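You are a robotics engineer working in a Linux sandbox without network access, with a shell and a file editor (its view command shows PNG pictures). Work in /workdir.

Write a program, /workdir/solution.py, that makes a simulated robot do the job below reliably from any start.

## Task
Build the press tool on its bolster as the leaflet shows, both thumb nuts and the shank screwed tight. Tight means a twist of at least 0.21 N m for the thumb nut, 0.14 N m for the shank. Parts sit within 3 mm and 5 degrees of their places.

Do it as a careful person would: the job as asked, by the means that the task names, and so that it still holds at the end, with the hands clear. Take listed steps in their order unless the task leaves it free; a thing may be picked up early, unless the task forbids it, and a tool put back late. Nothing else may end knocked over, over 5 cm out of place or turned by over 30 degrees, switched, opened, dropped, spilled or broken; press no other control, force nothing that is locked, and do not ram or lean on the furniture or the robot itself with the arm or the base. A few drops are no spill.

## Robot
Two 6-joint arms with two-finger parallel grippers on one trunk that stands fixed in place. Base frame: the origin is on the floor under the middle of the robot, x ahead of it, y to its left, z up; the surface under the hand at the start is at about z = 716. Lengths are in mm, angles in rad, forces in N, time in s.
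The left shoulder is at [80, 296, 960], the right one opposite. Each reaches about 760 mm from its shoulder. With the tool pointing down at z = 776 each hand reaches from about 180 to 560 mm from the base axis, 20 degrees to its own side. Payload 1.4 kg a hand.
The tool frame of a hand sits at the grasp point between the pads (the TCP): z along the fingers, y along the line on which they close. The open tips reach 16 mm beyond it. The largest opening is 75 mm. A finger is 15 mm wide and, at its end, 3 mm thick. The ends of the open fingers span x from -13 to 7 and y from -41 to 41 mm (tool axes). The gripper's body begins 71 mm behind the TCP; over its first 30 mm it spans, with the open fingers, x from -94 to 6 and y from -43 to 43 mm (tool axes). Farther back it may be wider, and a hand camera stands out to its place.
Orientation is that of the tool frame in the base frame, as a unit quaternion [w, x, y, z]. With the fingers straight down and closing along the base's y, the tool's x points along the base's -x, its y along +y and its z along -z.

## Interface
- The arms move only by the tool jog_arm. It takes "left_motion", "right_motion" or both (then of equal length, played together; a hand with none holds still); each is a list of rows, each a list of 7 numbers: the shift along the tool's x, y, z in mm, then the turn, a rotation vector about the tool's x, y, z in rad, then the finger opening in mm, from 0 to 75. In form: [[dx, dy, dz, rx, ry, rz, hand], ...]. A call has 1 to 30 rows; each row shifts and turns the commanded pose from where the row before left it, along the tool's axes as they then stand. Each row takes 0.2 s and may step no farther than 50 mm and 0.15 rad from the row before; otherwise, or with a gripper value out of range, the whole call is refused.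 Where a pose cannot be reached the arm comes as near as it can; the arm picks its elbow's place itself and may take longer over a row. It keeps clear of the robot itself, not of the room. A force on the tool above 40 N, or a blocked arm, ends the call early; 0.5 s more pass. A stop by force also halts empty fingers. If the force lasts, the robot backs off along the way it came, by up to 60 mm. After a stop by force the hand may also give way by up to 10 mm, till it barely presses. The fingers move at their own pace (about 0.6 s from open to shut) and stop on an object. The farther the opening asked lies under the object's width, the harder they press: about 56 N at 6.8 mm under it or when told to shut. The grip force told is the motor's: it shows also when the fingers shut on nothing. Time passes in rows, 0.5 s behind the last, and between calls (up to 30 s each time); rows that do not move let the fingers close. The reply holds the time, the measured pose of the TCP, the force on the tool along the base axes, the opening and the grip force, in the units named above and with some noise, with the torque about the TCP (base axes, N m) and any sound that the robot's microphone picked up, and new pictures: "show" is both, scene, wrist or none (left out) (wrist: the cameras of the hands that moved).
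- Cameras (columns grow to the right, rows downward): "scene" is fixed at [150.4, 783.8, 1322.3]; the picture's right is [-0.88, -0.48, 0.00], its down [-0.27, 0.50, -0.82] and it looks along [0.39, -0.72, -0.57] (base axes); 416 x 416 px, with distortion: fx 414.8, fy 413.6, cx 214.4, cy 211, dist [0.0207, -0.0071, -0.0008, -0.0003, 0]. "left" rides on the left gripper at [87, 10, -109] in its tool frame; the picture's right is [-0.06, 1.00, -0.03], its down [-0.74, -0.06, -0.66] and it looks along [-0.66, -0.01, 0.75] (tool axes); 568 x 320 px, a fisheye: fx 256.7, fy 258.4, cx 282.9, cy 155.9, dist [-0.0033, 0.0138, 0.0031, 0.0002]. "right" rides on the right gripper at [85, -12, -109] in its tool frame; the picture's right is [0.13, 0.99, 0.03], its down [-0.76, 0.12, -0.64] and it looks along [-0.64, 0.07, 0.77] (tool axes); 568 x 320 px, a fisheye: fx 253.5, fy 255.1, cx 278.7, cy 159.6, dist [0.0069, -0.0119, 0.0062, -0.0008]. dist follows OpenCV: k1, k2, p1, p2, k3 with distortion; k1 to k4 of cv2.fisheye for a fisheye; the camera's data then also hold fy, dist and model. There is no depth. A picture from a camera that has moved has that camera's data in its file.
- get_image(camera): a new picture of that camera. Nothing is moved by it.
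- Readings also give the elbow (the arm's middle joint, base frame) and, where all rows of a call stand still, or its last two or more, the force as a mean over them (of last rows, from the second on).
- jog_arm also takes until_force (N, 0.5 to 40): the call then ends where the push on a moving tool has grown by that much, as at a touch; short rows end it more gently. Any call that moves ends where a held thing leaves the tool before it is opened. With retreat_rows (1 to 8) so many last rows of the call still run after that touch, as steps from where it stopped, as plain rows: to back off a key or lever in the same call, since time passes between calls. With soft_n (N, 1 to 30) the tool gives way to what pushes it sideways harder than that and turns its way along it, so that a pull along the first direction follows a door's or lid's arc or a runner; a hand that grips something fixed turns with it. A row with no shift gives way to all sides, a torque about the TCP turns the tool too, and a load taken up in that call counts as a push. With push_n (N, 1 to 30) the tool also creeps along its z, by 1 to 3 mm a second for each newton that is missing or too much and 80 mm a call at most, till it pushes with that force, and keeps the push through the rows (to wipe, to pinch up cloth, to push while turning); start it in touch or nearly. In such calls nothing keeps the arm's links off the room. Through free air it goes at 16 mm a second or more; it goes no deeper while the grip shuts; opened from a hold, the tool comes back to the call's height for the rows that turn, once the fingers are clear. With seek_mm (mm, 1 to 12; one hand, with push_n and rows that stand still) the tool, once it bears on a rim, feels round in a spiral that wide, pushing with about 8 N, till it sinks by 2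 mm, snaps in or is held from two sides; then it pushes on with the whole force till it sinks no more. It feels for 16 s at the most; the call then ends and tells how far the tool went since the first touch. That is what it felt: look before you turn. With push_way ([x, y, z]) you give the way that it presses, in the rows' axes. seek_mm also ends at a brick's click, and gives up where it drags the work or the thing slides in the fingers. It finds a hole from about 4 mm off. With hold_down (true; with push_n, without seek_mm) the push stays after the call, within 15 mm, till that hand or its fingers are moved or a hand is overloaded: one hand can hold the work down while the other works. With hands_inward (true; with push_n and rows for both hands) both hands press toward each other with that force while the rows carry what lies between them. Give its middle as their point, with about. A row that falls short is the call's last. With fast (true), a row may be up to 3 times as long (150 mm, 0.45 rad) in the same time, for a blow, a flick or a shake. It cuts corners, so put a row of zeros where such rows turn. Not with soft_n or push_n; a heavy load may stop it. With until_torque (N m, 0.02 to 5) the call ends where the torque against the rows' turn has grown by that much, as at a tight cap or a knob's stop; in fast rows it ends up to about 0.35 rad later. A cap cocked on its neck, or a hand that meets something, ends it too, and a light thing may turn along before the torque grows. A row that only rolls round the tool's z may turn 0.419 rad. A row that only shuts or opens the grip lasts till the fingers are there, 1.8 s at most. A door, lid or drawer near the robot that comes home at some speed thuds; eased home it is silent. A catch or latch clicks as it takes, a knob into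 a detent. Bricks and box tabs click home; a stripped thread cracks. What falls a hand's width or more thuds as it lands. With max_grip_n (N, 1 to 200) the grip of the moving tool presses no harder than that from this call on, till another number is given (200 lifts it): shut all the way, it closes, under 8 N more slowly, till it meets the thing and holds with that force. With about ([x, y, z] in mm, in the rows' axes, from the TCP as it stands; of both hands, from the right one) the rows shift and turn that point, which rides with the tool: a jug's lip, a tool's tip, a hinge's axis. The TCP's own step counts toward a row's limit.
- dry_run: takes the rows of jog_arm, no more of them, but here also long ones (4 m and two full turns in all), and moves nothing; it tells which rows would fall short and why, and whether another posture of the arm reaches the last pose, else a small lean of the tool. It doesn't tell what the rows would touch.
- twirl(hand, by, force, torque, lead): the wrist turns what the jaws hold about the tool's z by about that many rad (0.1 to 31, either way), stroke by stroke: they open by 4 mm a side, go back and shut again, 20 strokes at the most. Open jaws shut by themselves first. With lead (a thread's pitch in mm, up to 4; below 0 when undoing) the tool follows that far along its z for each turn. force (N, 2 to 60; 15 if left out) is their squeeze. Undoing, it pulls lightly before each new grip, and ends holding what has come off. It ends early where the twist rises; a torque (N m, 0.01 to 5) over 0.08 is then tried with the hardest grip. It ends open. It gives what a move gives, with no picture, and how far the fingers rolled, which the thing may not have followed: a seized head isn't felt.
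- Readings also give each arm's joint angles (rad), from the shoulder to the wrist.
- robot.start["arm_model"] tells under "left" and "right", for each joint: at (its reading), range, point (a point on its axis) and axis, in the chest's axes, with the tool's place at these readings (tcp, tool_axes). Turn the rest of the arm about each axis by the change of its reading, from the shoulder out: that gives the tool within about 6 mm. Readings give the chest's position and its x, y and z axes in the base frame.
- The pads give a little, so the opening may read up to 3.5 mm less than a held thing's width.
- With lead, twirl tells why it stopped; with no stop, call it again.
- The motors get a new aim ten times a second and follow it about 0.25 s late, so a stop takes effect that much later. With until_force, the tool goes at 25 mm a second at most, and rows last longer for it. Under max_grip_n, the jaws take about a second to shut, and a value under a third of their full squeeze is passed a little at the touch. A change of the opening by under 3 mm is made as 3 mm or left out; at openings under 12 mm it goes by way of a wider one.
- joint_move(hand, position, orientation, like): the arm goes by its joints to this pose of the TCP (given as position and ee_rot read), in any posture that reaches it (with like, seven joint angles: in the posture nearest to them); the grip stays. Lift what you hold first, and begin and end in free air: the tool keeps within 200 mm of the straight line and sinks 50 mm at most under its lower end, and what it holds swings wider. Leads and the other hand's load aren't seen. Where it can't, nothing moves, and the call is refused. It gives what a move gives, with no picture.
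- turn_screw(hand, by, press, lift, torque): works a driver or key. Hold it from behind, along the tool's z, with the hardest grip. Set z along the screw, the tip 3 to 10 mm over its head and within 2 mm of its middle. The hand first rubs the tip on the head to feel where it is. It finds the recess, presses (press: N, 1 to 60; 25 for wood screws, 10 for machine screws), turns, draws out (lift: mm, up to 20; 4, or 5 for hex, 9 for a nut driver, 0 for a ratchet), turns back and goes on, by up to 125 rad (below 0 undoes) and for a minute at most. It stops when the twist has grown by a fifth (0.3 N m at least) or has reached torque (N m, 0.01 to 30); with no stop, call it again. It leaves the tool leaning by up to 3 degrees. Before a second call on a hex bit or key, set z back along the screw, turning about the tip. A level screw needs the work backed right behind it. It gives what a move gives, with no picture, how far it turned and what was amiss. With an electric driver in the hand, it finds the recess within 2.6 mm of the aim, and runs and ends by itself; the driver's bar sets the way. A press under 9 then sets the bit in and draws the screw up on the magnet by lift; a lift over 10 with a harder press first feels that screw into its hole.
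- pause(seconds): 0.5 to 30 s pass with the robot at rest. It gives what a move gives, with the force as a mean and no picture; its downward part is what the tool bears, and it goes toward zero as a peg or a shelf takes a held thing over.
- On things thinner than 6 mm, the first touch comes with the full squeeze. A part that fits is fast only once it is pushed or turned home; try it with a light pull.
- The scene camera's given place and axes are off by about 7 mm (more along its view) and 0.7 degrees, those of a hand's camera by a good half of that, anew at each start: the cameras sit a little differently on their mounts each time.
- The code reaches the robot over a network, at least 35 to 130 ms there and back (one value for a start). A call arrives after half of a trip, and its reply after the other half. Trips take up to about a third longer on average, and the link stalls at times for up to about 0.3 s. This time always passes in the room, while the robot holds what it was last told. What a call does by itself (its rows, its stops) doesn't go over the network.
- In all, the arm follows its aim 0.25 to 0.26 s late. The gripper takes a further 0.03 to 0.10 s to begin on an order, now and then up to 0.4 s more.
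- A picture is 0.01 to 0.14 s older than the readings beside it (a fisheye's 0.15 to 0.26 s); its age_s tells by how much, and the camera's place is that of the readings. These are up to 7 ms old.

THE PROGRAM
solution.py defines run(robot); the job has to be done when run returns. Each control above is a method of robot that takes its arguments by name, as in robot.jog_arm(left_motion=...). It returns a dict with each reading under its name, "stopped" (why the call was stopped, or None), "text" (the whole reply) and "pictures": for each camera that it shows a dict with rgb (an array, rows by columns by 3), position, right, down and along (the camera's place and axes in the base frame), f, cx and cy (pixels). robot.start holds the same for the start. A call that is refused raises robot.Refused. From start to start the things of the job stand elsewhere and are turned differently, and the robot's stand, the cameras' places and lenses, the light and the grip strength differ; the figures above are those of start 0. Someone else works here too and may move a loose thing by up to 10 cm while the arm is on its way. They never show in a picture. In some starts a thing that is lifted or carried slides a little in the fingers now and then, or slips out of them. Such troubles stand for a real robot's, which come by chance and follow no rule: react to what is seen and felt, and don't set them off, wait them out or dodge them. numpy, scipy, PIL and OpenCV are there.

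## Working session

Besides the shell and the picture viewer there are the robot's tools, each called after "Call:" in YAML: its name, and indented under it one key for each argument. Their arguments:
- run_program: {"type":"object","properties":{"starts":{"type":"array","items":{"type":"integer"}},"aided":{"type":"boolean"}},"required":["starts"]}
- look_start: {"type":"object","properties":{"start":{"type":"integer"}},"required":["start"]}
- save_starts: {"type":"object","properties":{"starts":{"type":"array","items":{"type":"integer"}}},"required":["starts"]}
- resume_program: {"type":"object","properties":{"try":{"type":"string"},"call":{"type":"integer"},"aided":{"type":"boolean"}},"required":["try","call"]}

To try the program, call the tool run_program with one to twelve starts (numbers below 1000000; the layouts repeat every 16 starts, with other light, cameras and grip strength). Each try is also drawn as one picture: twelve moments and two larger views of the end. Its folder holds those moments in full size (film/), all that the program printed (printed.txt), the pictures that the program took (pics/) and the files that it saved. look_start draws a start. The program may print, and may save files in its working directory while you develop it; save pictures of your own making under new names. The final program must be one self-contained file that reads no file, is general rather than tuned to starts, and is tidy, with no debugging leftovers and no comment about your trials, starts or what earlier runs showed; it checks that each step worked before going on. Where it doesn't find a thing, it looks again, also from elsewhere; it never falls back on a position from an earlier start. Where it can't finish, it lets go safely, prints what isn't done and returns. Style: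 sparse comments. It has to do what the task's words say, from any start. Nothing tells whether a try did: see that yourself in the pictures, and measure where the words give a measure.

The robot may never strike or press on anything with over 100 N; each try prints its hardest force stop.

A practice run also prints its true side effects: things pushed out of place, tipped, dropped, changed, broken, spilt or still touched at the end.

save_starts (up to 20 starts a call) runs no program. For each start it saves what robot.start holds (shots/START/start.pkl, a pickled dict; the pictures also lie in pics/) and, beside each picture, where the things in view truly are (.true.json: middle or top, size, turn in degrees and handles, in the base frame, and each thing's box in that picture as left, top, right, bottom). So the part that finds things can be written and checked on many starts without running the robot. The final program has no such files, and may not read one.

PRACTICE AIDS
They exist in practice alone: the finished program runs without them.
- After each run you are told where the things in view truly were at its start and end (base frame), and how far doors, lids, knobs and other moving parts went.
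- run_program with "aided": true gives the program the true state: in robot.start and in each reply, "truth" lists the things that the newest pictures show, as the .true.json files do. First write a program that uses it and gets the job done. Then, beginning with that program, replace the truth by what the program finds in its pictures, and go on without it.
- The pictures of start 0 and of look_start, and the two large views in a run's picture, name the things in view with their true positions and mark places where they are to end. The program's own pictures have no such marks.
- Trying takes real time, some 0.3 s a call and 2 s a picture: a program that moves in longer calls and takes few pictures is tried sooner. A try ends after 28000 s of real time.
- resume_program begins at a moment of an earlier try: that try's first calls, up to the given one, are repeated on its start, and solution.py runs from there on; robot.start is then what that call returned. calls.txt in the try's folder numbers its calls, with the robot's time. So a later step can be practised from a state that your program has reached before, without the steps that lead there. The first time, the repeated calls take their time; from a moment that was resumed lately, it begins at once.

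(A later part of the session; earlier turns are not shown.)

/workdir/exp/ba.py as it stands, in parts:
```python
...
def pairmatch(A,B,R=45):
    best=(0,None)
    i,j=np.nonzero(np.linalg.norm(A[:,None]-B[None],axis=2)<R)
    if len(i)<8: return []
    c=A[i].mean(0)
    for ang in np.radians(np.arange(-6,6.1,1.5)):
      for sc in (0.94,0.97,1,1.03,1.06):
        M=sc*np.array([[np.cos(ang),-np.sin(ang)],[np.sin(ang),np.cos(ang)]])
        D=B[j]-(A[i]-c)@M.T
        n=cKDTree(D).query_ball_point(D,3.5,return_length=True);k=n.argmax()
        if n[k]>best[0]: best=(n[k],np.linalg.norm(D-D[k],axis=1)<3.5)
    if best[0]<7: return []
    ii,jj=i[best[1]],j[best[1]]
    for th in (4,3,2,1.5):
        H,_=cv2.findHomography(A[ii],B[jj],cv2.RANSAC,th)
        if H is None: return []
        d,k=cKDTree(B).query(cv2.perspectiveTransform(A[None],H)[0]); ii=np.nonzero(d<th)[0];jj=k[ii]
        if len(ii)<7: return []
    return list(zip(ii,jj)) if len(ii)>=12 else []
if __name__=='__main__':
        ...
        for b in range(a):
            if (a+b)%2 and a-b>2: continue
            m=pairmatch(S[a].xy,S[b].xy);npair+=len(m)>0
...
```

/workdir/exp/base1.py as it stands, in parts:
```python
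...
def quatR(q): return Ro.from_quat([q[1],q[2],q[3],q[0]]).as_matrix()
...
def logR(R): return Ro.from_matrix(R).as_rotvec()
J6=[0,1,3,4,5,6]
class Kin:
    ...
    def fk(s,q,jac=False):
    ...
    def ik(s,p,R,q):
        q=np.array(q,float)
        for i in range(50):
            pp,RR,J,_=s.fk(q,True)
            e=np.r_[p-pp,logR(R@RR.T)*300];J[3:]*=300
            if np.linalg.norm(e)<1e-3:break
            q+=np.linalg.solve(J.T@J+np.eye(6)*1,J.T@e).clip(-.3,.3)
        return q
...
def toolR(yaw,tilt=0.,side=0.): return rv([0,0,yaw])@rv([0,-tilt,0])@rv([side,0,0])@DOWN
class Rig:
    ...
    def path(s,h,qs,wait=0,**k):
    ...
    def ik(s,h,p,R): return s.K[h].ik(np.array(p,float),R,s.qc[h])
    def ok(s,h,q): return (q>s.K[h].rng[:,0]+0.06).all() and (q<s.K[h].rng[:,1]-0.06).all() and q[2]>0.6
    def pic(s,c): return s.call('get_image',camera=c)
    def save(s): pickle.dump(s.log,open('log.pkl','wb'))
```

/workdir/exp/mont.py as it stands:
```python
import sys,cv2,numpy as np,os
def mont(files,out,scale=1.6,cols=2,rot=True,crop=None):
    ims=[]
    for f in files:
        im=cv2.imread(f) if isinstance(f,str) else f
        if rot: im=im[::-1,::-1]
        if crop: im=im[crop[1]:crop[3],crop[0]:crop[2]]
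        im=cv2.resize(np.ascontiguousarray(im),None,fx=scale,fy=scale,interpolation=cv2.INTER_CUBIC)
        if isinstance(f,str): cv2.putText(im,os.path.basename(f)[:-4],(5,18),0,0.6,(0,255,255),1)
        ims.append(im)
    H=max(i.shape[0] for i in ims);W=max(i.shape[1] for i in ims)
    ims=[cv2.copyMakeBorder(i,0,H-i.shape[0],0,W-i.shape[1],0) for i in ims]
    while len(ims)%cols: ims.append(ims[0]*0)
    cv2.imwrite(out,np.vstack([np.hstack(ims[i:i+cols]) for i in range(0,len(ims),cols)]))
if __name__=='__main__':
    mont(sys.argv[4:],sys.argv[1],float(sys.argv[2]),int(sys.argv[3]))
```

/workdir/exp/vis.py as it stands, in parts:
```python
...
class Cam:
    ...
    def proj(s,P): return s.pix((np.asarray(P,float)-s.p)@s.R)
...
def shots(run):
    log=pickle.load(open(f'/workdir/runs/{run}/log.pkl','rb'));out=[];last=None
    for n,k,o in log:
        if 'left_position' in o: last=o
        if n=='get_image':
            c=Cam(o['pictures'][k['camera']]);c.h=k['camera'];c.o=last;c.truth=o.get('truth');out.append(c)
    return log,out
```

```bash
cd /workdir/exp; sed -i 's/if len(ii)>=12 else/if len(ii)>=9 else/; s/if (a+b)%2 and a-b>2: continue/pass/; s/d>0.018/d>0.012/' ba.py; python3 ba.py 005_start0 716 | head -3 & python3 ba.py 005_start7 725 | head -3; wait
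cat > fit.py <<'EOF'
from vis import *
import sys
from scipy.optimize import least_squares
for run in sys.argv[1:]:
  S,L,st=pickle.load(open(run+'.ba','rb'))
  for h in ('left','right'):
    K=Kin(st,h);C=[c for c in S if c.h==h and c.n>=10]
    rowsA=[];B=[];W=[];T=[]
    for c in C:
        q=np.array(c.o[h+'_joint angles'])[J6];p,R,J,P=K.fk(q,True)
        A=J[3:].T; Jc=np.vstack([np.cross(A,c.p0-P).T,A.T])
        com=[(P[1]+P[2])/2,(P[2]+P[3])/2,(P[3]+P[4])/2,P[5]+R[:,2]*30];ms=[1.5,1.0,0.5,1.1]
        tau=np.array([sum(m*9.81e-3*np.cross(cm-P[j],[0,0,-1])@A[j] for k,(m,cm) in enumerate(zip(ms,com)) if (k+1>=j or k==3)) for j in range(6)])
        mount=np.block([[R,np.zeros((3,3))],[np.zeros((3,3)),R]])
        base=np.block([[np.eye(3),np.cross(np.eye(3),c.p0-P[0]).T],[np.zeros((3,3)),np.eye(3)]])
        lag=np.clip((c.o['qc'][h]-q)/np.array([4,20,12,10,10,10])*1e3,-1,1)
        rowsA.append(dict(off=Jc,mount=mount,base=base[:,:3],baseR=base[:,3:5],flex=(Jc*tau)[:,1:5],lash=Jc*lag,gain=Jc*(q-np.array([0,.5,1.5,1.1,1.57,0])),gs=(Jc*np.tanh(tau/0.1))[:,3:5]))
        B.append(np.r_[c.p-c.p0,logR(c.R@c.R0.T)])
        W.append(np.linalg.cholesky(np.linalg.inv(np.linalg.inv(c.info*4)+np.diag([.3]*3+[.001]*3)**2)).T)
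        T.append(np.block([[np.eye(3),np.cross(np.eye(3),p-c.p0).T],[np.zeros((3,3)),np.eye(3)*1000]]))
    print(run,h,len(C))
    for keys in (['off','mount','base'],['off','mount','base','flex'],['off','mount','base','flex','lash'],['off','mount','base','flex','gain'],['off','mount','base','flex','gs'],['off','mount','base','flex','baseR'],['off','mount','base','flex','lash','gs','gain','baseR']):
        As=[np.hstack([r[k] for k in keys]) for r in rowsA]
        pri=dict(off=[.05]*6,mount=[5]*3+[.01]*3,base=[10]*3,flex=[.02]*4,lash=[.01]*6,gain=[.02]*6,gs=[.01]*2,baseR=[.03]*2)
        pr=np.concatenate([pri[k] for k in keys])
        x=np.linalg.lstsq(np.vstack([w@a for w,a in zip(W,As)]+[np.diag(1/pr)]),np.concatenate([w@b for w,b in zip(W,B)]+[pr*0]),rcond=None)[0]
        res=np.array([t@(b-a@x) for t,a,b in zip(T,As,B)])
        print('  ',keys[3:],'rms',np.median(abs(res),0)*1.5)
        if len(keys)in(4,8):
          i=0
          for k in keys:
            n=len(pri[k]);print('       ',k,x[i:i+n]*np.where(np.array(pri[k])<1,1000,1));i+=n
EOF
python3 fit.py 005_start0 005_start7
```

```text
[32, 30, 34, 20, 15, 23, 25, 23, 26, 20, 27, 26, 24, 27, 27, 7, 20, 30, 29, 35, 29, 32, 26, 23, 22, 26, 21, 31, 29, 17, 30, 23, 21, 22, 34, 14, 28, 37, 36, 31, 15, 22, 19, 29, 25, 37, 23, 17, 22, 25, 20, 23, 16, 17, 19, 25, 24, 19, 23, 14, 12, 21, 23, 19, 23, 18, 21, 14, 18, 15, 20, 22, 24, 15]
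400 4903
res [11.3 20.6 42.4] 91
[29, 24, 24, 29, 21, 27, 15, 18, 22, 18, 19, 23, 24, 23, 19, 13, 25, 31, 26, 26, 22, 14, 27, 20, 22, 18, 18, 30, 20, 16, 16, 18, 24, 16, 24, 22, 22, 23, 18, 22, 15, 14, 23, 28, 31, 28, 19, 20, 19, 22, 23, 20, 20, 14, 19, 27, 17, 25, 20, 17, 17, 26, 25, 25, 27, 6, 25, 9, 19, 22, 27, 28, 22, 18]
603 7386
res [10.8 20.1 45.7] 82
005_start0 left 49
   [] rms [0.9 1.3 0.9 7.5 4.9 4.8]
   ['flex'] rms [0.9 1.  0.7 7.  4.6 4.9]
        off [ 20.7  25.5  16.7 -68.5  42.2   2.1]
        mount [ 0.9  0.5  1.7 -2.1 -8.7  0.7]
        base [-8.1  5.3 12.5]
        flex [-0.8 -1.6 15.3 11. ]
   ['flex', 'lash'] rms [0.8 0.7 0.6 8.1 3.5 2. ]
   ['flex', 'gain'] rms [0.8 1.1 0.7 7.3 4.5 3. ]
   ['flex', 'gs'] rms [0.8 0.9 0.7 7.1 4.7 4.9]
   ['flex', 'baseR'] rms [0.9 1.1 0.6 3.  3.4 4.6]
   ['flex', 'lash', 'gs', 'gain', 'baseR'] rms [0.5 0.5 0.4 1.4 1.5 1.8]
        off [ 21.6  23.8 -16.2 -48.2  40.    2.8]
        mount [ 0.7  0.6  2.8 -2.5 -8.  -0.3]
        base [-8.4  6.   7.7]
        flex [ 1.2  1.  14.6  3. ]
        lash [-2.7 -1.4 -0.6 -2.1 -2.8 -3.3]
        gs [1.8 1. ]
        gain [ 2.4  8.6 20.9 21.3 -2.3 -1.6]
        baseR [ -1.7 -21.1]
005_start0 right 19
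   [] rms [1.8 1.7 1.6 4.4 5.  2.7]
   ['flex'] rms [1.9 1.6 1.7 4.5 3.6 2.7]
        off [-11.7 -18.5  28.1 117.  -22.5  20.5]
        mount [-4.4  2.8  9.7  1.  -1.9  0.4]
        base [16.4 -3.3 -4.1]
        flex [ 2.2 -9.6 11.1  1.4]
   ['flex', 'lash'] rms [1.7 0.8 1.6 4.3 4.3 1.4]
   ['flex', 'gain'] rms [1.5 1.7 1.6 3.4 3.5 2.6]
   ['flex', 'gs'] rms [1.8 1.4 1.8 2.5 3.4 3. ]
   ['flex', 'baseR'] rms [2.  1.3 1.7 2.4 4.2 3. ]
   ['flex', 'lash', 'gs', 'gain', 'baseR'] rms [1.6 0.7 0.9 1.6 3.6 1.7]
        off [-13.  118.6 -18.2  81.7 -16.6  20.6]
        mount [-4.8  3.5 11.5 -0.6 -0.5  0.8]
        base [17.5 -3.   6.2]
        flex [-8.7  5.  -1.8  5.7]
        lash [-2.9 -1.6 -0.3 -1.2 -2.7 -2.6]
        gs [0.7 0.9]
        gain [  4.7  57.3 -13.8  -8.4  -9.1  -0.7]
        baseR [ 10.2 -29.4]
005_start7 left 48
   [] rms [0.9 1.5 0.8 4.7 5.4 3.5]
   ['flex'] rms [0.7 1.1 0.9 4.3 4.3 3.5]
        off [-23.1   3.4  10.7  25.9   4.7 -76.7]
        mount [-6.  -1.5  8.7 10.   0.4  3.6]
        base [ -3.1 -11.2   2.1]
        flex [-0.  -0.6 14.6 15.7]
   ['flex', 'lash'] rms [0.5 0.4 0.6 4.7 2.3 1.8]
   ['flex', 'gain'] rms [0.6 1.2 0.9 4.7 4.2 2.5]
   ['flex', 'gs'] rms [0.7 1.1 0.9 4.5 4.  3.5]
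   ['flex', 'baseR'] rms [0.8 1.3 0.8 2.7 3.5 3.5]
   ['flex', 'lash', 'gs', 'gain', 'baseR'] rms [0.4 0.3 0.3 1.2 1.5 1.5]
        off [-23.4   3.7  -9.   39.8   3.7 -75. ]
        mount [-6.1 -1.5  8.5  9.7  1.3  4.1]
        base [ -3.1 -10.9  -2.1]
        flex [1.3 0.7 9.1 3.2]
        lash [-3.1 -2.1 -0.5 -2.2 -2.4 -2.6]
        gs [1.2 2.5]
        gain [ 0.7  2.   6.7  5.7  2.6 -1.7]
        baseR [ -1.1 -15. ]
005_start7 right 19
   [] rms [0.6 1.3 0.5 1.7 4.6 4.7]
   ['flex'] rms [0.4 1.6 0.5 2.  3.2 4.5]
        off [ 19.7   1.1  -5.5 -28.8 -23.8 -31.2]
        mount [-0.8 -0.6 -0.1  1.  -4.8  0. ]
        base [  2.8 -12.    2.6]
        flex [-0.2  3.8  8.7  2.3]
   ['flex', 'lash'] rms [0.6 0.7 0.3 2.3 1.1 2.3]
   ['flex', 'gain'] rms [0.5 1.7 0.6 1.8 3.2 1.7]
   ['flex', 'gs'] rms [0.5 1.3 0.5 2.9 2.1 4.9]
   ['flex', 'baseR'] rms [0.6 1.4 0.4 2.5 2.8 5.1]
   ['flex', 'lash', 'gs', 'gain', 'baseR'] rms [0.2 0.3 0.2 1.  1.5 1.3]
        off [ 18.8  -8.2  -6.6  -8.6 -25.  -29.4]
        mount [-0.8 -0.8  1.3 -1.8 -4.  -1.1]
        base [  3.5 -12.   -2.2]
        flex [ 2.   1.   7.4 -0.8]
        lash [-2.5 -1.8 -0.8 -2.1 -3.  -2.8]
        gs [0.9 2. ]
        gain [ 2.8 -3.   5.8  0.2  1.6 -1.7]
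        baseR [ -0.9 -18.3]
```

```bash
cd /workdir
cat exp/base1.py > solution.py; cat >> solution.py <<'EOF'
V=[(250,420,885,.3,-.5,0),(260,230,885,-.2,-.5,.15),(270,40,875,-.1,-.45,-.1),(390,0,875,-1.2,-.15,.1),(480,60,875,.3,-.1,-.1),(400,170,910,-.4,-.3,0),(390,330,875,.9,-.2,.2),(400,480,885,0,-.3,-.2),(510,400,875,-.7,-.05,0),(520,220,875,.1,.1,.1),(470,50,880,-.5,.15,0),(380,120,880,.8,0,0)]
def run(robot):
    g=Rig(robot)
    open('t0.txt','w').write(str(time.time()))
    try:
        g.path('right',[g.ik('right',[200,-500,950],toolR(-0.9))])
        for h,sg in (('left',1),('right',-1)):
            K=g.K[h]
            for n,(x,y,z,a,t,s) in enumerate(V):
                q=g.ik(h,[x,sg*y,z],toolR(sg*a,t,sg*s))
                if not g.ok(h,q): print('bad',h,n,q); continue
                g.gap[h]=0
                g.path(h,[q],wait=2); g.pic(h)
                if n in (1,5):
                    for gap in (75,35):
                        g.gap[h]=gap; g.path(h,[],wait=3); g.pic(h)
            g.path(h,[g.ik(h,[200,sg*500,950],toolR(sg*0.9))])
        g.pic('scene')
    finally:
        g.save()
        open('t1.txt','w').write(str(time.time()))
EOF
python3 - <<'EOF'
import sys,pickle; sys.path.insert(0,'/workdir')
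from solution import *
class R: start=pickle.load(open('/workdir/shots/0/start.pkl','rb'))
g=Rig(R)
for h,sg in (('left',1),):
  for n,(x,y,z,a,t,s) in enumerate(V):
    q=g.ik(h,[x,sg*y,z],toolR(sg*a,t,sg*s)); print(n,g.ok(h,q),np.round(q,2).tolist())
EOF
```

```text
0 True [-0.47, 0.52, 1.76, 1.35, 1.65, -0.15]
1 True [0.36, 0.5, 1.81, 1.35, 1.64, 0.14]
2 True [0.67, 0.73, 1.41, 1.34, 1.25, 0.54]
3 False [0.83, 1.14, 0.54, 1.57, 1.72, -0.37]
4 False [0.41, 1.41, -0.01, 1.77, 1.43, 0.72]
5 False [0.37, 0.89, 0.92, 1.63, 1.58, -0.03]
6 True [-0.17, 0.68, 1.4, 1.34, 1.59, 0.71]
7 False [-0.46, 1.09, 0.66, 1.75, 1.52, -0.44]
8 True [-0.13, 1.02, 0.73, 1.42, 1.61, -0.83]
9 True [0.19, 0.99, 0.77, 1.32, 1.7, 0.29]
10 True [0.55, 0.96, 0.81, 1.23, 1.58, 0.05]
11 True [0.4, 0.47, 1.64, 1.03, 1.57, 1.2]
```

```bash
cd /workdir; sed -i 's/(390,0,875,-1.2,-.15,.1),(480,60,875,.3,-.1,-.1),(400,170,910,-.4,-.3,0)/(390,0,875,-1.4,-.05,.1),(470,70,875,.4,0,-.1),(400,170,900,-.4,-.2,0)/; s/(400,480,885,0,-.3,-.2)/(380,480,885,0,-.2,-.1)/' solution.py
python3 - <<'EOF'
import sys,pickle; sys.path.insert(0,'/workdir')
from solution import *
class R: start=pickle.load(open('/workdir/shots/0/start.pkl','rb'))
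g=Rig(R)
for h,sg in (('right',-1),):
  for n,(x,y,z,a,t,s) in enumerate(V):
    q=g.ik(h,[x,sg*y,z],toolR(sg*a,t,sg*s)); print(n,g.ok(h,q),np.round(q,2).tolist())
EOF
```

```text
0 True [-0.47, 0.52, 1.76, 1.35, 1.65, -0.15]
1 True [0.36, 0.5, 1.81, 1.35, 1.64, 0.14]
2 True [0.67, 0.73, 1.41, 1.34, 1.25, 0.54]
3 True [0.83, 0.9, 0.96, 1.27, 1.68, -0.57]
4 True [0.42, 0.91, 0.93, 1.23, 1.5, 0.82]
5 True [0.37, 0.77, 1.13, 1.44, 1.58, -0.03]
6 True [-0.17, 0.68, 1.4, 1.34, 1.59, 0.71]
7 True [-0.46, 0.8, 1.15, 1.42, 1.57, -0.45]
8 True [-0.13, 1.02, 0.73, 1.42, 1.61, -0.83]
9 True [0.19, 0.99, 0.77, 1.32, 1.7, 0.29]
10 True [0.55, 0.96, 0.81, 1.23, 1.58, 0.05]
11 True [0.4, 0.47, 1.64, 1.03, 1.57, 1.2]
```

Call:
run_program:
  starts: [0,1,2,3,4,5,6,7,8,9,10,11]
  aided: true

```text
start 0: the program ran to its end; ended at 94 s after 68 calls; force stops 0; side effects: none; picture: runs/006_start0/film.png
truly, at the start (base frame, mm): guide pillar middle [561.0, 391.0, 766.0], turned -12.0 degrees; long dowel middle [549.0, 296.0, 747.0], turned 9.0 degrees; brass spacer middle [502.0, 198.0, 721.0], turned 85.0 degrees; pillar spring middle [385.0, 346.0, 737.0], turned 147.0 degrees; bronze guide bush middle [458.0, 400.0, 727.0], turned 145.0 degrees; guide pillar middle [555.0, 344.0, 766.0], turned 171.0 degrees; long dowel middle [544.0, 248.0, 747.0], turned 20.0 degrees; brass spacer middle [310.0, 27.0, 721.0], turned 138.0 degrees; pillar spring middle [711.0, 332.0, 737.0], turned -89.0 degrees; bronze guide bush middle [360.0, 144.0, 727.0], turned 112.0 degrees; die plate middle [333.0, -245.0, 723.0], turned -152.0 degrees; stripper plate middle [581.0, 2.0, 721.0], turned 153.0 degrees; punch plate middle [585.0, -277.0, 738.0], turned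 27.0 degrees; thin punch middle [395.0, -62.0, 738.0], turned -150.0 degrees; thick punch middle [430.0, 337.0, 738.0], turned 84.0 degrees; thin punch middle [647.0, 344.0, 738.0], turned -115.0 degrees
truly, at the end (base frame, mm): guide pillar middle [561.0, 391.0, 766.0], turned -12.0 degrees; brass spacer middle [502.0, 198.0, 721.0], turned 85.0 degrees; pillar spring middle [385.0, 346.0, 737.0], turned 147.0 degrees; bronze guide bush middle [458.0, 400.0, 727.0], turned 145.0 degrees; guide pillar middle [555.0, 344.0, 766.0], turned 171.0 degrees; brass spacer middle [310.0, 27.0, 721.0], turned 138.0 degrees; pillar spring middle [711.0, 332.0, 737.0], turned -89.0 degrees; bronze guide bush middle [360.0, 144.0, 727.0], turned 112.0 degrees; die plate middle [333.0, -245.0, 723.0], turned -152.0 degrees; stripper plate middle [581.0, 2.0, 721.0], turned 153.0 degrees; punch plate middle [585.0, -277.0, 738.0], turned 27.0 degrees; thin punch middle [395.0, -62.0, 738.0], turned -150.0 degrees; thick punch middle [430.0, 337.0, 738.0], turned 84.0 degrees; thin punch middle [647.0, 344.0, 738.0], turned -115.0 degrees; head plate middle [567.0, -121.0, 722.0], turned -4.0 degrees; thumb nut middle [663.0, 240.0, 724.0], turned 101.0 degrees

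start 1: the program ran to its end; ended at 93 s after 68 calls; force stops 0; side effects: none; picture: runs/006_start1/film.png
truly, at the start (base frame, mm): guide pillar middle [437.0, 401.0, 777.0], turned -110.0 degrees; long dowel middle [452.0, 301.0, 756.0], turned -36.0 degrees; brass spacer middle [346.0, 457.0, 729.0], turned 178.0 degrees; pillar spring middle [460.0, 102.0, 745.0], turned -177.0 degrees; bronze guide bush middle [178.0, 532.0, 736.0], turned -171.0 degrees; guide pillar middle [445.0, 351.0, 777.0], turned 96.0 degrees; long dowel middle [459.0, 251.0, 756.0], turned 140.0 degrees; brass spacer middle [251.0, 40.0, 729.0], turned -151.0 degrees; pillar spring middle [536.0, 470.0, 745.0], turned -113.0 degrees; bronze guide bush middle [263.0, 267.0, 736.0], turned 142.0 degrees; die plate middle [608.0, -226.0, 731.0], turned 29.0 degrees; stripper plate middle [295.0, -287.0, 729.0], turned 137.0 degrees; punch plate middle [421.0, -216.0, 747.0], turned -76.0 degrees; thin punch middle [539.0, 50.0, 747.0], turned 48.0 degrees; thick punch middle [500.0, 213.0, 747.0], turned -43.0 degrees; thin punch middle [512.0, 19.0, 747.0], turned -95.0 degrees
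truly, at the end (base frame, mm): guide pillar middle [437.0, 401.0, 777.0], turned -110.0 degrees; long dowel middle [452.0, 301.0, 756.0], turned -36.0 degrees; brass spacer middle [346.0, 457.0, 729.0], turned 178.0 degrees; pillar spring middle [460.0, 102.0, 745.0], turned -177.0 degrees; bronze guide bush middle [178.0, 532.0, 736.0], turned -171.0 degrees; guide pillar middle [445.0, 351.0, 777.0], turned 96.0 degrees; long dowel middle [459.0, 251.0, 756.0], turned 140.0 degrees; brass spacer middle [251.0, 40.0, 729.0], turned -151.0 degrees; pillar spring middle [536.0, 470.0, 745.0], turned -113.0 degrees; bronze guide bush middle [263.0, 267.0, 736.0], turned 142.0 degrees; die plate middle [608.0, -226.0, 731.0], turned 29.0 degrees; stripper plate middle [295.0, -287.0, 729.0], turned 137.0 degrees; punch plate middle [421.0, -216.0, 747.0], turned -76.0 degrees; thin punch middle [539.0, 50.0, 747.0], turned 48.0 degrees; thick punch middle [500.0, 213.0, 747.0], turned -43.0 degrees; thin punch middle [512.0, 19.0, 747.0], turned -95.0 degrees

start 2: the program ran to its end; ended at 98 s after 68 calls; force stops 0; side effects: none; picture: runs/006_start2/film.png
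truly, at the start (base frame, mm): guide pillar middle [607.0, 237.0, 779.0], turned -81.0 degrees; long dowel middle [624.0, 138.0, 759.0], turned -122.0 degrees; brass spacer middle [656.0, 32.0, 732.0], turned 73.0 degrees; pillar spring middle [785.0, 249.0, 748.0], turned -27.0 degrees; bronze guide bush middle [389.0, 130.0, 738.0], turned -163.0 degrees; guide pillar middle [615.0, 188.0, 779.0], turned 110.0 degrees; long dowel middle [633.0, 88.0, 759.0], turned 67.0 degrees; brass spacer middle [726.0, 150.0, 732.0], turned -97.0 degrees; pillar spring middle [515.0, 275.0, 748.0], turned 73.0 degrees; bronze guide bush middle [427.0, 295.0, 738.0], turned -71.0 degrees; die plate middle [384.0, 29.0, 733.0], turned -88.0 degrees; stripper plate middle [388.0, -497.0, 732.0], turned 174.0 degrees; punch plate middle [560.0, -398.0, 750.0], turned 135.0 degrees; thin punch middle [534.0, 346.0, 750.0], turned 41.0 degrees; thick punch middle [569.0, -268.0, 750.0], turned 59.0 degrees; thin punch middle [455.0, 78.0, 750.0], turned -87.0 degrees
truly, at the end (base frame, mm): guide pillar middle [607.0, 237.0, 779.0], turned -81.0 degrees; long dowel middle [624.0, 138.0, 759.0], turned -122.0 degrees; brass spacer middle [656.0, 32.0, 732.0], turned 73.0 degrees; pillar spring middle [785.0, 249.0, 748.0], turned -27.0 degrees; bronze guide bush middle [389.0, 130.0, 738.0], turned -163.0 degrees; guide pillar middle [615.0, 188.0, 779.0], turned 110.0 degrees; long dowel middle [633.0, 88.0, 759.0], turned 67.0 degrees; brass spacer middle [726.0, 150.0, 732.0], turned -97.0 degrees; pillar spring middle [515.0, 275.0, 748.0], turned 73.0 degrees; bronze guide bush middle [427.0, 295.0, 738.0], turned -71.0 degrees; die plate middle [384.0, 29.0, 733.0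], turned -88.0 degrees; stripper plate middle [388.0, -497.0, 732.0], turned 174.0 degrees; punch plate middle [560.0, -398.0, 750.0], turned 135.0 degrees; thin punch middle [534.0, 346.0, 750.0], turned 41.0 degrees; thick punch middle [569.0, -268.0, 750.0], turned 59.0 degrees; thin punch middle [455.0, 78.0, 750.0], turned -87.0 degrees

start 3: the program ran to its end; ended at 91 s after 68 calls; force stops 0; side effects: none; picture: runs/006_start3/film.png
truly, at the start (base frame, mm): guide pillar middle [536.0, 274.0, 778.0], turned -174.0 degrees; long dowel middle [524.0, 174.0, 757.0], turned 16.0 degrees; brass spacer middle [308.0, -96.0, 730.0], turned 166.0 degrees; pillar spring middle [383.0, 283.0, 747.0], turned 174.0 degrees; bronze guide bush middle [298.0, -10.0, 737.0], turned -71.0 degrees; guide pillar middle [530.0, 224.0, 778.0], turned -147.0 degrees; long dowel middle [518.0, 124.0, 757.0], turned 137.0 degrees; brass spacer middle [482.0, 405.0, 730.0], turned -101.0 degrees; pillar spring middle [534.0, 340.0, 747.0], turned -39.0 degrees; bronze guide bush middle [348.0, 77.0, 737.0], turned -23.0 degrees; die plate middle [336.0, -216.0, 732.0], turned 169.0 degrees; stripper plate middle [452.0, -166.0, 730.0], turned 6.0 degrees; punch plate middle [443.0, -381.0, 749.0], turned -168.0 degrees; thin punch middle [549.0, -5.0, 749.0], turned -165.0 degrees; thick punch middle [342.0, 407.0, 749.0], turned 112.0 degrees; thin punch middle [602.0, 76.0, 749.0], turned 38.0 degrees
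truly, at the end (base frame, mm): guide pillar middle [536.0, 274.0, 778.0], turned -174.0 degrees; long dowel middle [524.0, 174.0, 757.0], turned 16.0 degrees; brass spacer middle [308.0, -96.0, 730.0], turned 166.0 degrees; pillar spring middle [383.0, 283.0, 747.0], turned 174.0 degrees; bronze guide bush middle [298.0, -10.0, 737.0], turned -71.0 degrees; guide pillar middle [530.0, 224.0, 778.0], turned -147.0 degrees; long dowel middle [518.0, 124.0, 757.0], turned 137.0 degrees; brass spacer middle [482.0, 405.0, 730.0], turned -101.0 degrees; pillar spring middle [534.0, 340.0, 747.0], turned -39.0 degrees; bronze guide bush middle [348.0, 77.0, 737.0], turned -23.0 degrees; die plate middle [336.0, -216.0, 732.0], turned 169.0 degrees; stripper plate middle [452.0, -166.0, 730.0], turned 6.0 degrees; punch plate middle [443.0, -381.0, 749.0], turned -168.0 degrees; thin punch middle [549.0, -5.0, 749.0], turned -165.0 degrees; thick punch middle [342.0, 407.0, 749.0], turned 112.0 degrees; thin punch middle [602.0, 76.0, 749.0], turned 38.0 degrees

start 4: the program ran to its end; ended at 94 s after 68 calls; force stops 0; side effects: none; picture: runs/006_start4/film.png
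truly, at the start (base frame, mm): guide pillar middle [507.0, 326.0, 781.0], turned 103.0 degrees; long dowel middle [531.0, 230.0, 761.0], turned -5.0 degrees; brass spacer middle [306.0, 307.0, 734.0], turned 15.0 degrees; pillar spring middle [395.0, 218.0, 750.0], turned 110.0 degrees; bronze guide bush middle [614.0, 245.0, 741.0], turned -174.0 degrees; guide pillar middle [519.0, 278.0, 781.0], turned -12.0 degrees; long dowel middle [543.0, 181.0, 761.0], turned -149.0 degrees; brass spacer middle [327.0, 137.0, 734.0], turned -74.0 degrees; pillar spring middle [498.0, 416.0, 750.0], turned -62.0 degrees; bronze guide bush middle [493.0, 481.0, 741.0], turned 152.0 degrees; die plate middle [360.0, -355.0, 736.0], turned 52.0 degrees; stripper plate middle [353.0, -45.0, 734.0], turned 78.0 degrees; punch plate middle [550.0, -315.0, 752.0], turned 91.0 degrees; thin punch middle [389.0, 151.0, 752.0], turned 168.0 degrees; thick punch middle [600.0, 31.0, 752.0], turned 157.0 degrees; thin punch middle [359.0, 434.0, 752.0], turned -21.0 degrees
truly, at the end (base frame, mm): guide pillar middle [507.0, 326.0, 781.0], turned 103.0 degrees; long dowel middle [531.0, 230.0, 761.0], turned -5.0 degrees; brass spacer middle [306.0, 307.0, 734.0], turned 15.0 degrees; pillar spring middle [395.0, 218.0, 750.0], turned 110.0 degrees; bronze guide bush middle [614.0, 245.0, 741.0], turned -174.0 degrees; guide pillar middle [519.0, 278.0, 781.0], turned -12.0 degrees; long dowel middle [543.0, 181.0, 761.0], turned -149.0 degrees; brass spacer middle [327.0, 137.0, 734.0], turned -74.0 degrees; pillar spring middle [498.0, 416.0, 750.0], turned -62.0 degrees; bronze guide bush middle [493.0, 481.0, 741.0], turned 152.0 degrees; die plate middle [360.0, -355.0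, 736.0], turned 52.0 degrees; stripper plate middle [353.0, -45.0, 734.0], turned 78.0 degrees; punch plate middle [550.0, -315.0, 752.0], turned 91.0 degrees; thin punch middle [389.0, 151.0, 752.0], turned 168.0 degrees; thick punch middle [600.0, 31.0, 752.0], turned 157.0 degrees; thin punch middle [359.0, 434.0, 752.0], turned -21.0 degrees

start 5: the program ran to its end; ended at 92 s after 68 calls; force stops 0; side effects: none; picture: runs/006_start5/film.png
truly, at the start (base frame, mm): guide pillar middle [498.0, 250.0, 771.0], turned 64.0 degrees; long dowel middle [521.0, 151.0, 751.0], turned -152.0 degrees; brass spacer middle [396.0, 277.0, 723.0], turned -37.0 degrees; pillar spring middle [314.0, 341.0, 740.0], turned 171.0 degrees; bronze guide bush middle [287.0, 150.0, 730.0], turned 13.0 degrees; guide pillar middle [510.0, 201.0, 771.0], turned 126.0 degrees; long dowel middle [533.0, 102.0, 751.0], turned 122.0 degrees; brass spacer middle [313.0, 33.0, 723.0], turned -135.0 degrees; pillar spring middle [681.0, 280.0, 740.0], turned -30.0 degrees; bronze guide bush middle [408.0, 394.0, 730.0], turned -61.0 degrees; die plate middle [340.0, -191.0, 725.0], turned 4.0 degrees; stripper plate middle [562.0, -237.0, 723.0], turned -99.0 degrees; punch plate middle [460.0, -297.0, 742.0], turned 84.0 degrees; thin punch middle [572.0, 243.0, 742.0], turned 20.0 degrees; thick punch middle [609.0, 162.0, 742.0], turned 160.0 degrees; thin punch middle [323.0, 171.0, 742.0], turned 23.0 degrees
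truly, at the end (base frame, mm): guide pillar middle [498.0, 250.0, 771.0], turned 64.0 degrees; long dowel middle [521.0, 151.0, 751.0], turned -152.0 degrees; brass spacer middle [396.0, 277.0, 723.0], turned -37.0 degrees; pillar spring middle [314.0, 341.0, 740.0], turned 171.0 degrees; bronze guide bush middle [287.0, 150.0, 730.0], turned 13.0 degrees; guide pillar middle [510.0, 201.0, 771.0], turned 126.0 degrees; long dowel middle [533.0, 102.0, 751.0], turned 122.0 degrees; brass spacer middle [313.0, 33.0, 723.0], turned -135.0 degrees; pillar spring middle [681.0, 280.0, 740.0], turned -30.0 degrees; bronze guide bush middle [408.0, 394.0, 730.0], turned -61.0 degrees; die plate middle [340.0, -191.0, 725.0], turned 4.0 degrees; stripper plate middle [562.0, -237.0, 723.0], turned -99.0 degrees; punch plate middle [460.0, -297.0, 742.0], turned 84.0 degrees; thin punch middle [572.0, 243.0, 742.0], turned 20.0 degrees; thick punch middle [609.0, 162.0, 742.0], turned 160.0 degrees; thin punch middle [323.0, 171.0, 742.0], turned 23.0 degrees

start 6: the program ran to its end; ended at 92 s after 68 calls; force stops 0; side effects: none; picture: runs/006_start6/film.png
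truly, at the start (base frame, mm): guide pillar middle [519.0, 447.0, 773.0], turned -132.0 degrees; long dowel middle [498.0, 345.0, 752.0], turned -138.0 degrees; brass spacer middle [332.0, 108.0, 724.0], turned 53.0 degrees; pillar spring middle [679.0, 373.0, 741.0], turned 130.0 degrees; bronze guide bush middle [315.0, 353.0, 731.0], turned -144.0 degrees; guide pillar middle [508.0, 396.0, 773.0], turned 174.0 degrees; long dowel middle [488.0, 294.0, 752.0], turned 57.0 degrees; brass spacer middle [649.0, 193.0, 724.0], turned -9.0 degrees; pillar spring middle [382.0, 204.0, 741.0], turned -80.0 degrees; bronze guide bush middle [412.0, 490.0, 731.0], turned 101.0 degrees; die plate middle [426.0, -260.0, 726.0], turned 37.0 degrees; stripper plate middle [549.0, -133.0, 724.0], turned 108.0 degrees; punch plate middle [640.0, -286.0, 743.0], turned -162.0 degrees; thin punch middle [429.0, 160.0, 743.0], turned 70.0 degrees; thick punch middle [470.0, 171.0, 743.0], turned -135.0 degrees; thin punch middle [595.0, -3.0, 743.0], turned -89.0 degrees
truly, at the end (base frame, mm): guide pillar middle [519.0, 447.0, 773.0], turned -132.0 degrees; long dowel middle [498.0, 345.0, 752.0], turned -138.0 degrees; brass spacer middle [332.0, 108.0, 724.0], turned 53.0 degrees; pillar spring middle [679.0, 373.0, 741.0], turned 130.0 degrees; bronze guide bush middle [315.0, 353.0, 731.0], turned -144.0 degrees; guide pillar middle [508.0, 396.0, 773.0], turned 174.0 degrees; long dowel middle [488.0, 294.0, 752.0], turned 57.0 degrees; brass spacer middle [649.0, 193.0, 724.0], turned -9.0 degrees; pillar spring middle [382.0, 204.0, 741.0], turned -80.0 degrees; bronze guide bush middle [412.0, 490.0, 731.0], turned 101.0 degrees; die plate middle [426.0, -260.0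, 726.0], turned 37.0 degrees; stripper plate middle [549.0, -133.0, 724.0], turned 108.0 degrees; punch plate middle [640.0, -286.0, 743.0], turned -162.0 degrees; thin punch middle [429.0, 160.0, 743.0], turned 70.0 degrees; thick punch middle [470.0, 171.0, 743.0], turned -135.0 degrees; thin punch middle [595.0, -3.0, 743.0], turned -89.0 degrees

start 7: the program ran to its end; ended at 94 s after 68 calls; force stops 0; side effects: none; picture: runs/006_start7/film.png
truly, at the start (base frame, mm): guide pillar middle [501.0, 272.0, 778.0], turned 118.0 degrees; long dowel middle [532.0, 174.0, 758.0], turned 23.0 degrees; brass spacer middle [298.0, 199.0, 730.0], turned 60.0 degrees; pillar spring middle [518.0, 370.0, 747.0], turned 20.0 degrees; bronze guide bush middle [571.0, 270.0, 737.0], turned -85.0 degrees; guide pillar middle [516.0, 223.0, 778.0], turned 12.0 degrees; long dowel middle [547.0, 125.0, 758.0], turned -173.0 degrees; brass spacer middle [367.0, 202.0, 730.0], turned -78.0 degrees; pillar spring middle [311.0, 76.0, 747.0], turned 14.0 degrees; bronze guide bush middle [283.0, -73.0, 737.0], turned 103.0 degrees; die plate middle [577.0, -410.0, 732.0], turned 155.0 degrees; stripper plate middle [366.0, -178.0, 730.0], turned -69.0 degrees; punch plate middle [548.0, -97.0, 749.0], turned 105.0 degrees; thin punch middle [299.0, 392.0, 749.0], turned 13.0 degrees; thick punch middle [321.0, -84.0, 749.0], turned 36.0 degrees; thin punch middle [505.0, 14.0, 749.0], turned 154.0 degrees
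truly, at the end (base frame, mm): guide pillar middle [501.0, 272.0, 778.0], turned 118.0 degrees; long dowel middle [532.0, 174.0, 758.0], turned 23.0 degrees; brass spacer middle [298.0, 199.0, 730.0], turned 60.0 degrees; pillar spring middle [518.0, 370.0, 747.0], turned 20.0 degrees; bronze guide bush middle [571.0, 270.0, 737.0], turned -85.0 degrees; guide pillar middle [516.0, 223.0, 778.0], turned 12.0 degrees; long dowel middle [547.0, 125.0, 758.0], turned -173.0 degrees; brass spacer middle [367.0, 202.0, 730.0], turned -78.0 degrees; pillar spring middle [311.0, 76.0, 747.0], turned 14.0 degrees; bronze guide bush middle [283.0, -73.0, 737.0], turned 103.0 degrees; die plate middle [577.0, -410.0, 732.0], turned 155.0 degrees; stripper plate middle [366.0, -178.0, 730.0], turned -69.0 degrees; punch plate middle [548.0, -97.0, 749.0], turned 105.0 degrees; thin punch middle [299.0, 392.0, 749.0], turned 13.0 degrees; thick punch middle [321.0, -84.0, 749.0], turned 36.0 degrees; thin punch middle [505.0, 14.0, 749.0], turned 154.0 degrees

start 8: the program ran to its end; ended at 93 s after 68 calls; force stops 0; side effects: none; picture: runs/006_start8/film.png
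truly, at the start (base frame, mm): guide pillar middle [520.0, 477.0, 774.0], turned 55.0 degrees; long dowel middle [553.0, 382.0, 753.0], turned 124.0 degrees; brass spacer middle [419.0, 247.0, 726.0], turned 8.0 degrees; pillar spring middle [320.0, 302.0, 742.0], turned -35.0 degrees; bronze guide bush middle [477.0, 587.0, 733.0], turned 17.0 degrees; guide pillar middle [537.0, 430.0, 774.0], turned -20.0 degrees; long dowel middle [570.0, 334.0, 753.0], turned -113.0 degrees; brass spacer middle [327.0, 175.0, 726.0], turned 101.0 degrees; pillar spring middle [360.0, 601.0, 742.0], turned 154.0 degrees; bronze guide bush middle [635.0, 271.0, 733.0], turned -80.0 degrees; die plate middle [416.0, -24.0, 728.0], turned 25.0 degrees; stripper plate middle [369.0, 89.0, 726.0], turned 94.0 degrees; punch plate middle [526.0, -211.0, 744.0], turned -147.0 degrees; thin punch middle [628.0, 193.0, 744.0], turned -129.0 degrees; thick punch middle [372.0, 467.0, 744.0], turned -41.0 degrees; thin punch middle [596.0, 261.0, 744.0], turned -112.0 degrees
truly, at the end (base frame, mm): guide pillar middle [520.0, 477.0, 774.0], turned 55.0 degrees; long dowel middle [553.0, 382.0, 753.0], turned 124.0 degrees; brass spacer middle [419.0, 247.0, 726.0], turned 8.0 degrees; pillar spring middle [320.0, 302.0, 742.0], turned -35.0 degrees; bronze guide bush middle [477.0, 587.0, 733.0], turned 17.0 degrees; guide pillar middle [537.0, 430.0, 774.0], turned -20.0 degrees; long dowel middle [570.0, 334.0, 753.0], turned -113.0 degrees; brass spacer middle [327.0, 175.0, 726.0], turned 101.0 degrees; pillar spring middle [360.0, 601.0, 742.0], turned 154.0 degrees; bronze guide bush middle [635.0, 271.0, 733.0], turned -80.0 degrees; die plate middle [416.0, -24.0, 728.0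], turned 25.0 degrees; stripper plate middle [369.0, 89.0, 726.0], turned 94.0 degrees; punch plate middle [526.0, -211.0, 744.0], turned -147.0 degrees; thin punch middle [628.0, 193.0, 744.0], turned -129.0 degrees; thick punch middle [372.0, 467.0, 744.0], turned -41.0 degrees; thin punch middle [596.0, 261.0, 744.0], turned -112.0 degrees

start 9: the program ran to its end; ended at 92 s after 68 calls; force stops 0; side effects: none; picture: runs/006_start9/film.png
truly, at the start (base frame, mm): guide pillar middle [488.0, 359.0, 771.0], turned -70.0 degrees; long dowel middle [524.0, 264.0, 751.0], turned -87.0 degrees; brass spacer middle [651.0, 324.0, 724.0], turned 97.0 degrees; pillar spring middle [342.0, 354.0, 740.0], turned 147.0 degrees; bronze guide bush middle [359.0, 435.0, 731.0], turned -35.0 degrees; guide pillar middle [506.0, 312.0, 771.0], turned 85.0 degrees; long dowel middle [541.0, 217.0, 751.0], turned -65.0 degrees; brass spacer middle [335.0, -114.0, 724.0], turned -9.0 degrees; pillar spring middle [719.0, 256.0, 740.0], turned 58.0 degrees; bronze guide bush middle [313.0, 451.0, 731.0], turned 50.0 degrees; die plate middle [326.0, -9.0, 726.0], turned -67.0 degrees; stripper plate middle [360.0, -368.0, 724.0], turned 91.0 degrees; punch plate middle [555.0, -341.0, 742.0], turned -105.0 degrees; thin punch middle [352.0, 165.0, 742.0], turned -26.0 degrees; thick punch middle [604.0, 438.0, 742.0], turned 134.0 degrees; thin punch middle [543.0, 23.0, 742.0], turned 144.0 degrees
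truly, at the end (base frame, mm): guide pillar middle [488.0, 359.0, 771.0], turned -70.0 degrees; long dowel middle [524.0, 264.0, 751.0], turned -87.0 degrees; brass spacer middle [651.0, 324.0, 724.0], turned 97.0 degrees; pillar spring middle [342.0, 354.0, 740.0], turned 147.0 degrees; bronze guide bush middle [359.0, 435.0, 731.0], turned -35.0 degrees; guide pillar middle [506.0, 312.0, 771.0], turned 85.0 degrees; long dowel middle [541.0, 217.0, 751.0], turned -65.0 degrees; brass spacer middle [335.0, -114.0, 724.0], turned -9.0 degrees; pillar spring middle [719.0, 256.0, 740.0], turned 58.0 degrees; bronze guide bush middle [313.0, 451.0, 731.0], turned 50.0 degrees; die plate middle [326.0, -9.0, 726.0], turned -67.0 degrees; stripper plate middle [360.0, -368.0, 724.0], turned 91.0 degrees; punch plate middle [555.0, -341.0, 742.0], turned -105.0 degrees; thin punch middle [352.0, 165.0, 742.0], turned -26.0 degrees; thick punch middle [604.0, 438.0, 742.0], turned 134.0 degrees; thin punch middle [543.0, 23.0, 742.0], turned 144.0 degrees

start 10: the program ran to its end; ended at 96 s after 68 calls; force stops 0; side effects: none; picture: runs/006_start10/film.png
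truly, at the start (base frame, mm): guide pillar middle [482.0, 281.0, 778.0], turned -164.0 degrees; long dowel middle [470.0, 181.0, 758.0], turned 148.0 degrees; brass spacer middle [353.0, -112.0, 731.0], turned -93.0 degrees; pillar spring middle [539.0, 4.0, 747.0], turned 113.0 degrees; bronze guide bush middle [335.0, 273.0, 738.0], turned 80.0 degrees; guide pillar middle [476.0, 231.0, 778.0], turned 130.0 degrees; long dowel middle [464.0, 131.0, 758.0], turned 45.0 degrees; brass spacer middle [424.0, 63.0, 731.0], turned 66.0 degrees; pillar spring middle [597.0, 137.0, 747.0], turned 93.0 degrees; bronze guide bush middle [338.0, 38.0, 738.0], turned -12.0 degrees; die plate middle [404.0, -428.0, 733.0], turned 46.0 degrees; stripper plate middle [411.0, -287.0, 731.0], turned -96.0 degrees; punch plate middle [493.0, -285.0, 749.0], turned 79.0 degrees; thin punch middle [546.0, 54.0, 749.0], turned 177.0 degrees; thick punch middle [530.0, 113.0, 749.0], turned 117.0 degrees; thin punch middle [283.0, -123.0, 749.0], turned 2.0 degrees
truly, at the end (base frame, mm): guide pillar middle [482.0, 281.0, 778.0], turned -164.0 degrees; long dowel middle [470.0, 181.0, 758.0], turned 148.0 degrees; brass spacer middle [353.0, -112.0, 731.0], turned -93.0 degrees; pillar spring middle [539.0, 4.0, 747.0], turned 113.0 degrees; bronze guide bush middle [335.0, 273.0, 738.0], turned 80.0 degrees; guide pillar middle [476.0, 231.0, 778.0], turned 130.0 degrees; long dowel middle [464.0, 131.0, 758.0], turned 45.0 degrees; brass spacer middle [424.0, 63.0, 731.0], turned 66.0 degrees; pillar spring middle [597.0, 137.0, 747.0], turned 93.0 degrees; bronze guide bush middle [338.0, 38.0, 738.0], turned -12.0 degrees; die plate middle [404.0, -428.0, 733.0], turned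 46.0 degrees; stripper plate middle [411.0, -287.0, 731.0], turned -96.0 degrees; punch plate middle [493.0, -285.0, 749.0], turned 79.0 degrees; thin punch middle [546.0, 54.0, 749.0], turned 177.0 degrees; thick punch middle [530.0, 113.0, 749.0], turned 117.0 degrees; thin punch middle [283.0, -123.0, 749.0], turned 2.0 degrees

start 11: the program ran to its end; ended at 92 s after 68 calls; force stops 0; side effects: none; picture: runs/006_start11/film.png
truly, at the start (base frame, mm): guide pillar middle [468.0, 276.0, 772.0], turned -179.0 degrees; long dowel middle [502.0, 179.0, 751.0], turned -29.0 degrees; brass spacer middle [572.0, 205.0, 723.0], turned -156.0 degrees; pillar spring middle [537.0, 344.0, 740.0], turned 142.0 degrees; bronze guide bush middle [342.0, 378.0, 730.0], turned -170.0 degrees; guide pillar middle [485.0, 228.0, 772.0], turned -112.0 degrees; long dowel middle [519.0, 130.0, 751.0], turned -1.0 degrees; brass spacer middle [304.0, 307.0, 723.0], turned -141.0 degrees; pillar spring middle [242.0, -109.0, 740.0], turned -156.0 degrees; bronze guide bush middle [311.0, 115.0, 730.0], turned -158.0 degrees; die plate middle [313.0, -450.0, 725.0], turned -146.0 degrees; stripper plate middle [362.0, -252.0, 723.0], turned -4.0 degrees; punch plate middle [552.0, -310.0, 742.0], turned 166.0 degrees; thin punch middle [359.0, 263.0, 742.0], turned 24.0 degrees; thick punch middle [353.0, 211.0, 742.0], turned -149.0 degrees; thin punch middle [277.0, 347.0, 742.0], turned -119.0 degrees
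truly, at the end (base frame, mm): guide pillar middle [468.0, 276.0, 772.0], turned -179.0 degrees; long dowel middle [502.0, 179.0, 751.0], turned -29.0 degrees; brass spacer middle [572.0, 205.0, 723.0], turned -156.0 degrees; pillar spring middle [537.0, 344.0, 740.0], turned 142.0 degrees; bronze guide bush middle [342.0, 378.0, 730.0], turned -170.0 degrees; guide pillar middle [485.0, 228.0, 772.0], turned -112.0 degrees; long dowel middle [519.0, 130.0, 751.0], turned -1.0 degrees; brass spacer middle [304.0, 307.0, 723.0], turned -141.0 degrees; pillar spring middle [242.0, -109.0, 740.0], turned -156.0 degrees; bronze guide bush middle [311.0, 115.0, 730.0], turned -158.0 degrees; die plate middle [313.0, -450.0, 725.0], turned -146.0 degrees; stripper plate middle [362.0, -252.0, 723.0], turned -4.0 degrees; punch plate middle [552.0, -310.0, 742.0], turned 166.0 degrees; thin punch middle [359.0, 263.0, 742.0], turned 24.0 degrees; thick punch middle [353.0, 211.0, 742.0], turned -149.0 degrees; thin punch middle [277.0, 347.0, 742.0], turned -119.0 degrees
```

```bash
cd /workdir; for d in runs/006*; do echo $d $(cut -c7-10 $d/t0.txt) $(cut -c7-10 $d/t1.txt); done; df -h . | tail -1; du -sh runs
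```

```text
runs/006_start0 5043 5144
runs/006_start1 5074 5171
runs/006_start10 5020 5121
runs/006_start11 5022 5122
runs/006_start2 5019 5120
runs/006_start3 5044 5144
runs/006_start4 5044 5144
runs/006_start5 5050 5146
runs/006_start6 5070 5164
runs/006_start7 5066 5161
runs/006_start8 5020 5120
runs/006_start9 5069 5163
/dev/vda        252G  2.0G   80G   3% /
530M	runs
```

```bash
cd /workdir/exp; python3 -c "
from vis import *
from mont import mont
log,S=shots('006_start4')
ims=[]
for i in (8,9):
    c=S[i];gap=c.o['left_finger_gap'];print(gap)
    R=quatR(c.o['left_ee_rot']);p=np.array(c.o['left_position'])
    im=(255*(c.rgb/255.)**0.6).astype(np.uint8)[...,::-1]
    im=cv2.resize(im,None,fx=3,fy=3,interpolation=cv2.INTER_CUBIC)
    for sg in (1,-1):
      for P in ([6,0,16],[-6,0,16],[6,3,16],[6,0,0],[6,0,-55],[-13,0,0]):
        u=(c.proj(p+R@np.array([P[0],sg*(gap/2+P[1]),P[2]]))+0.5)*3
        cv2.circle(im,tuple(int(x) for x in u),2,(0,0,255),-1)
    ims.append(im[240:840,300:1400])
mont(ims,'../pics/a.png',1,1,False)
"
```

```text
74.5
35.5
```

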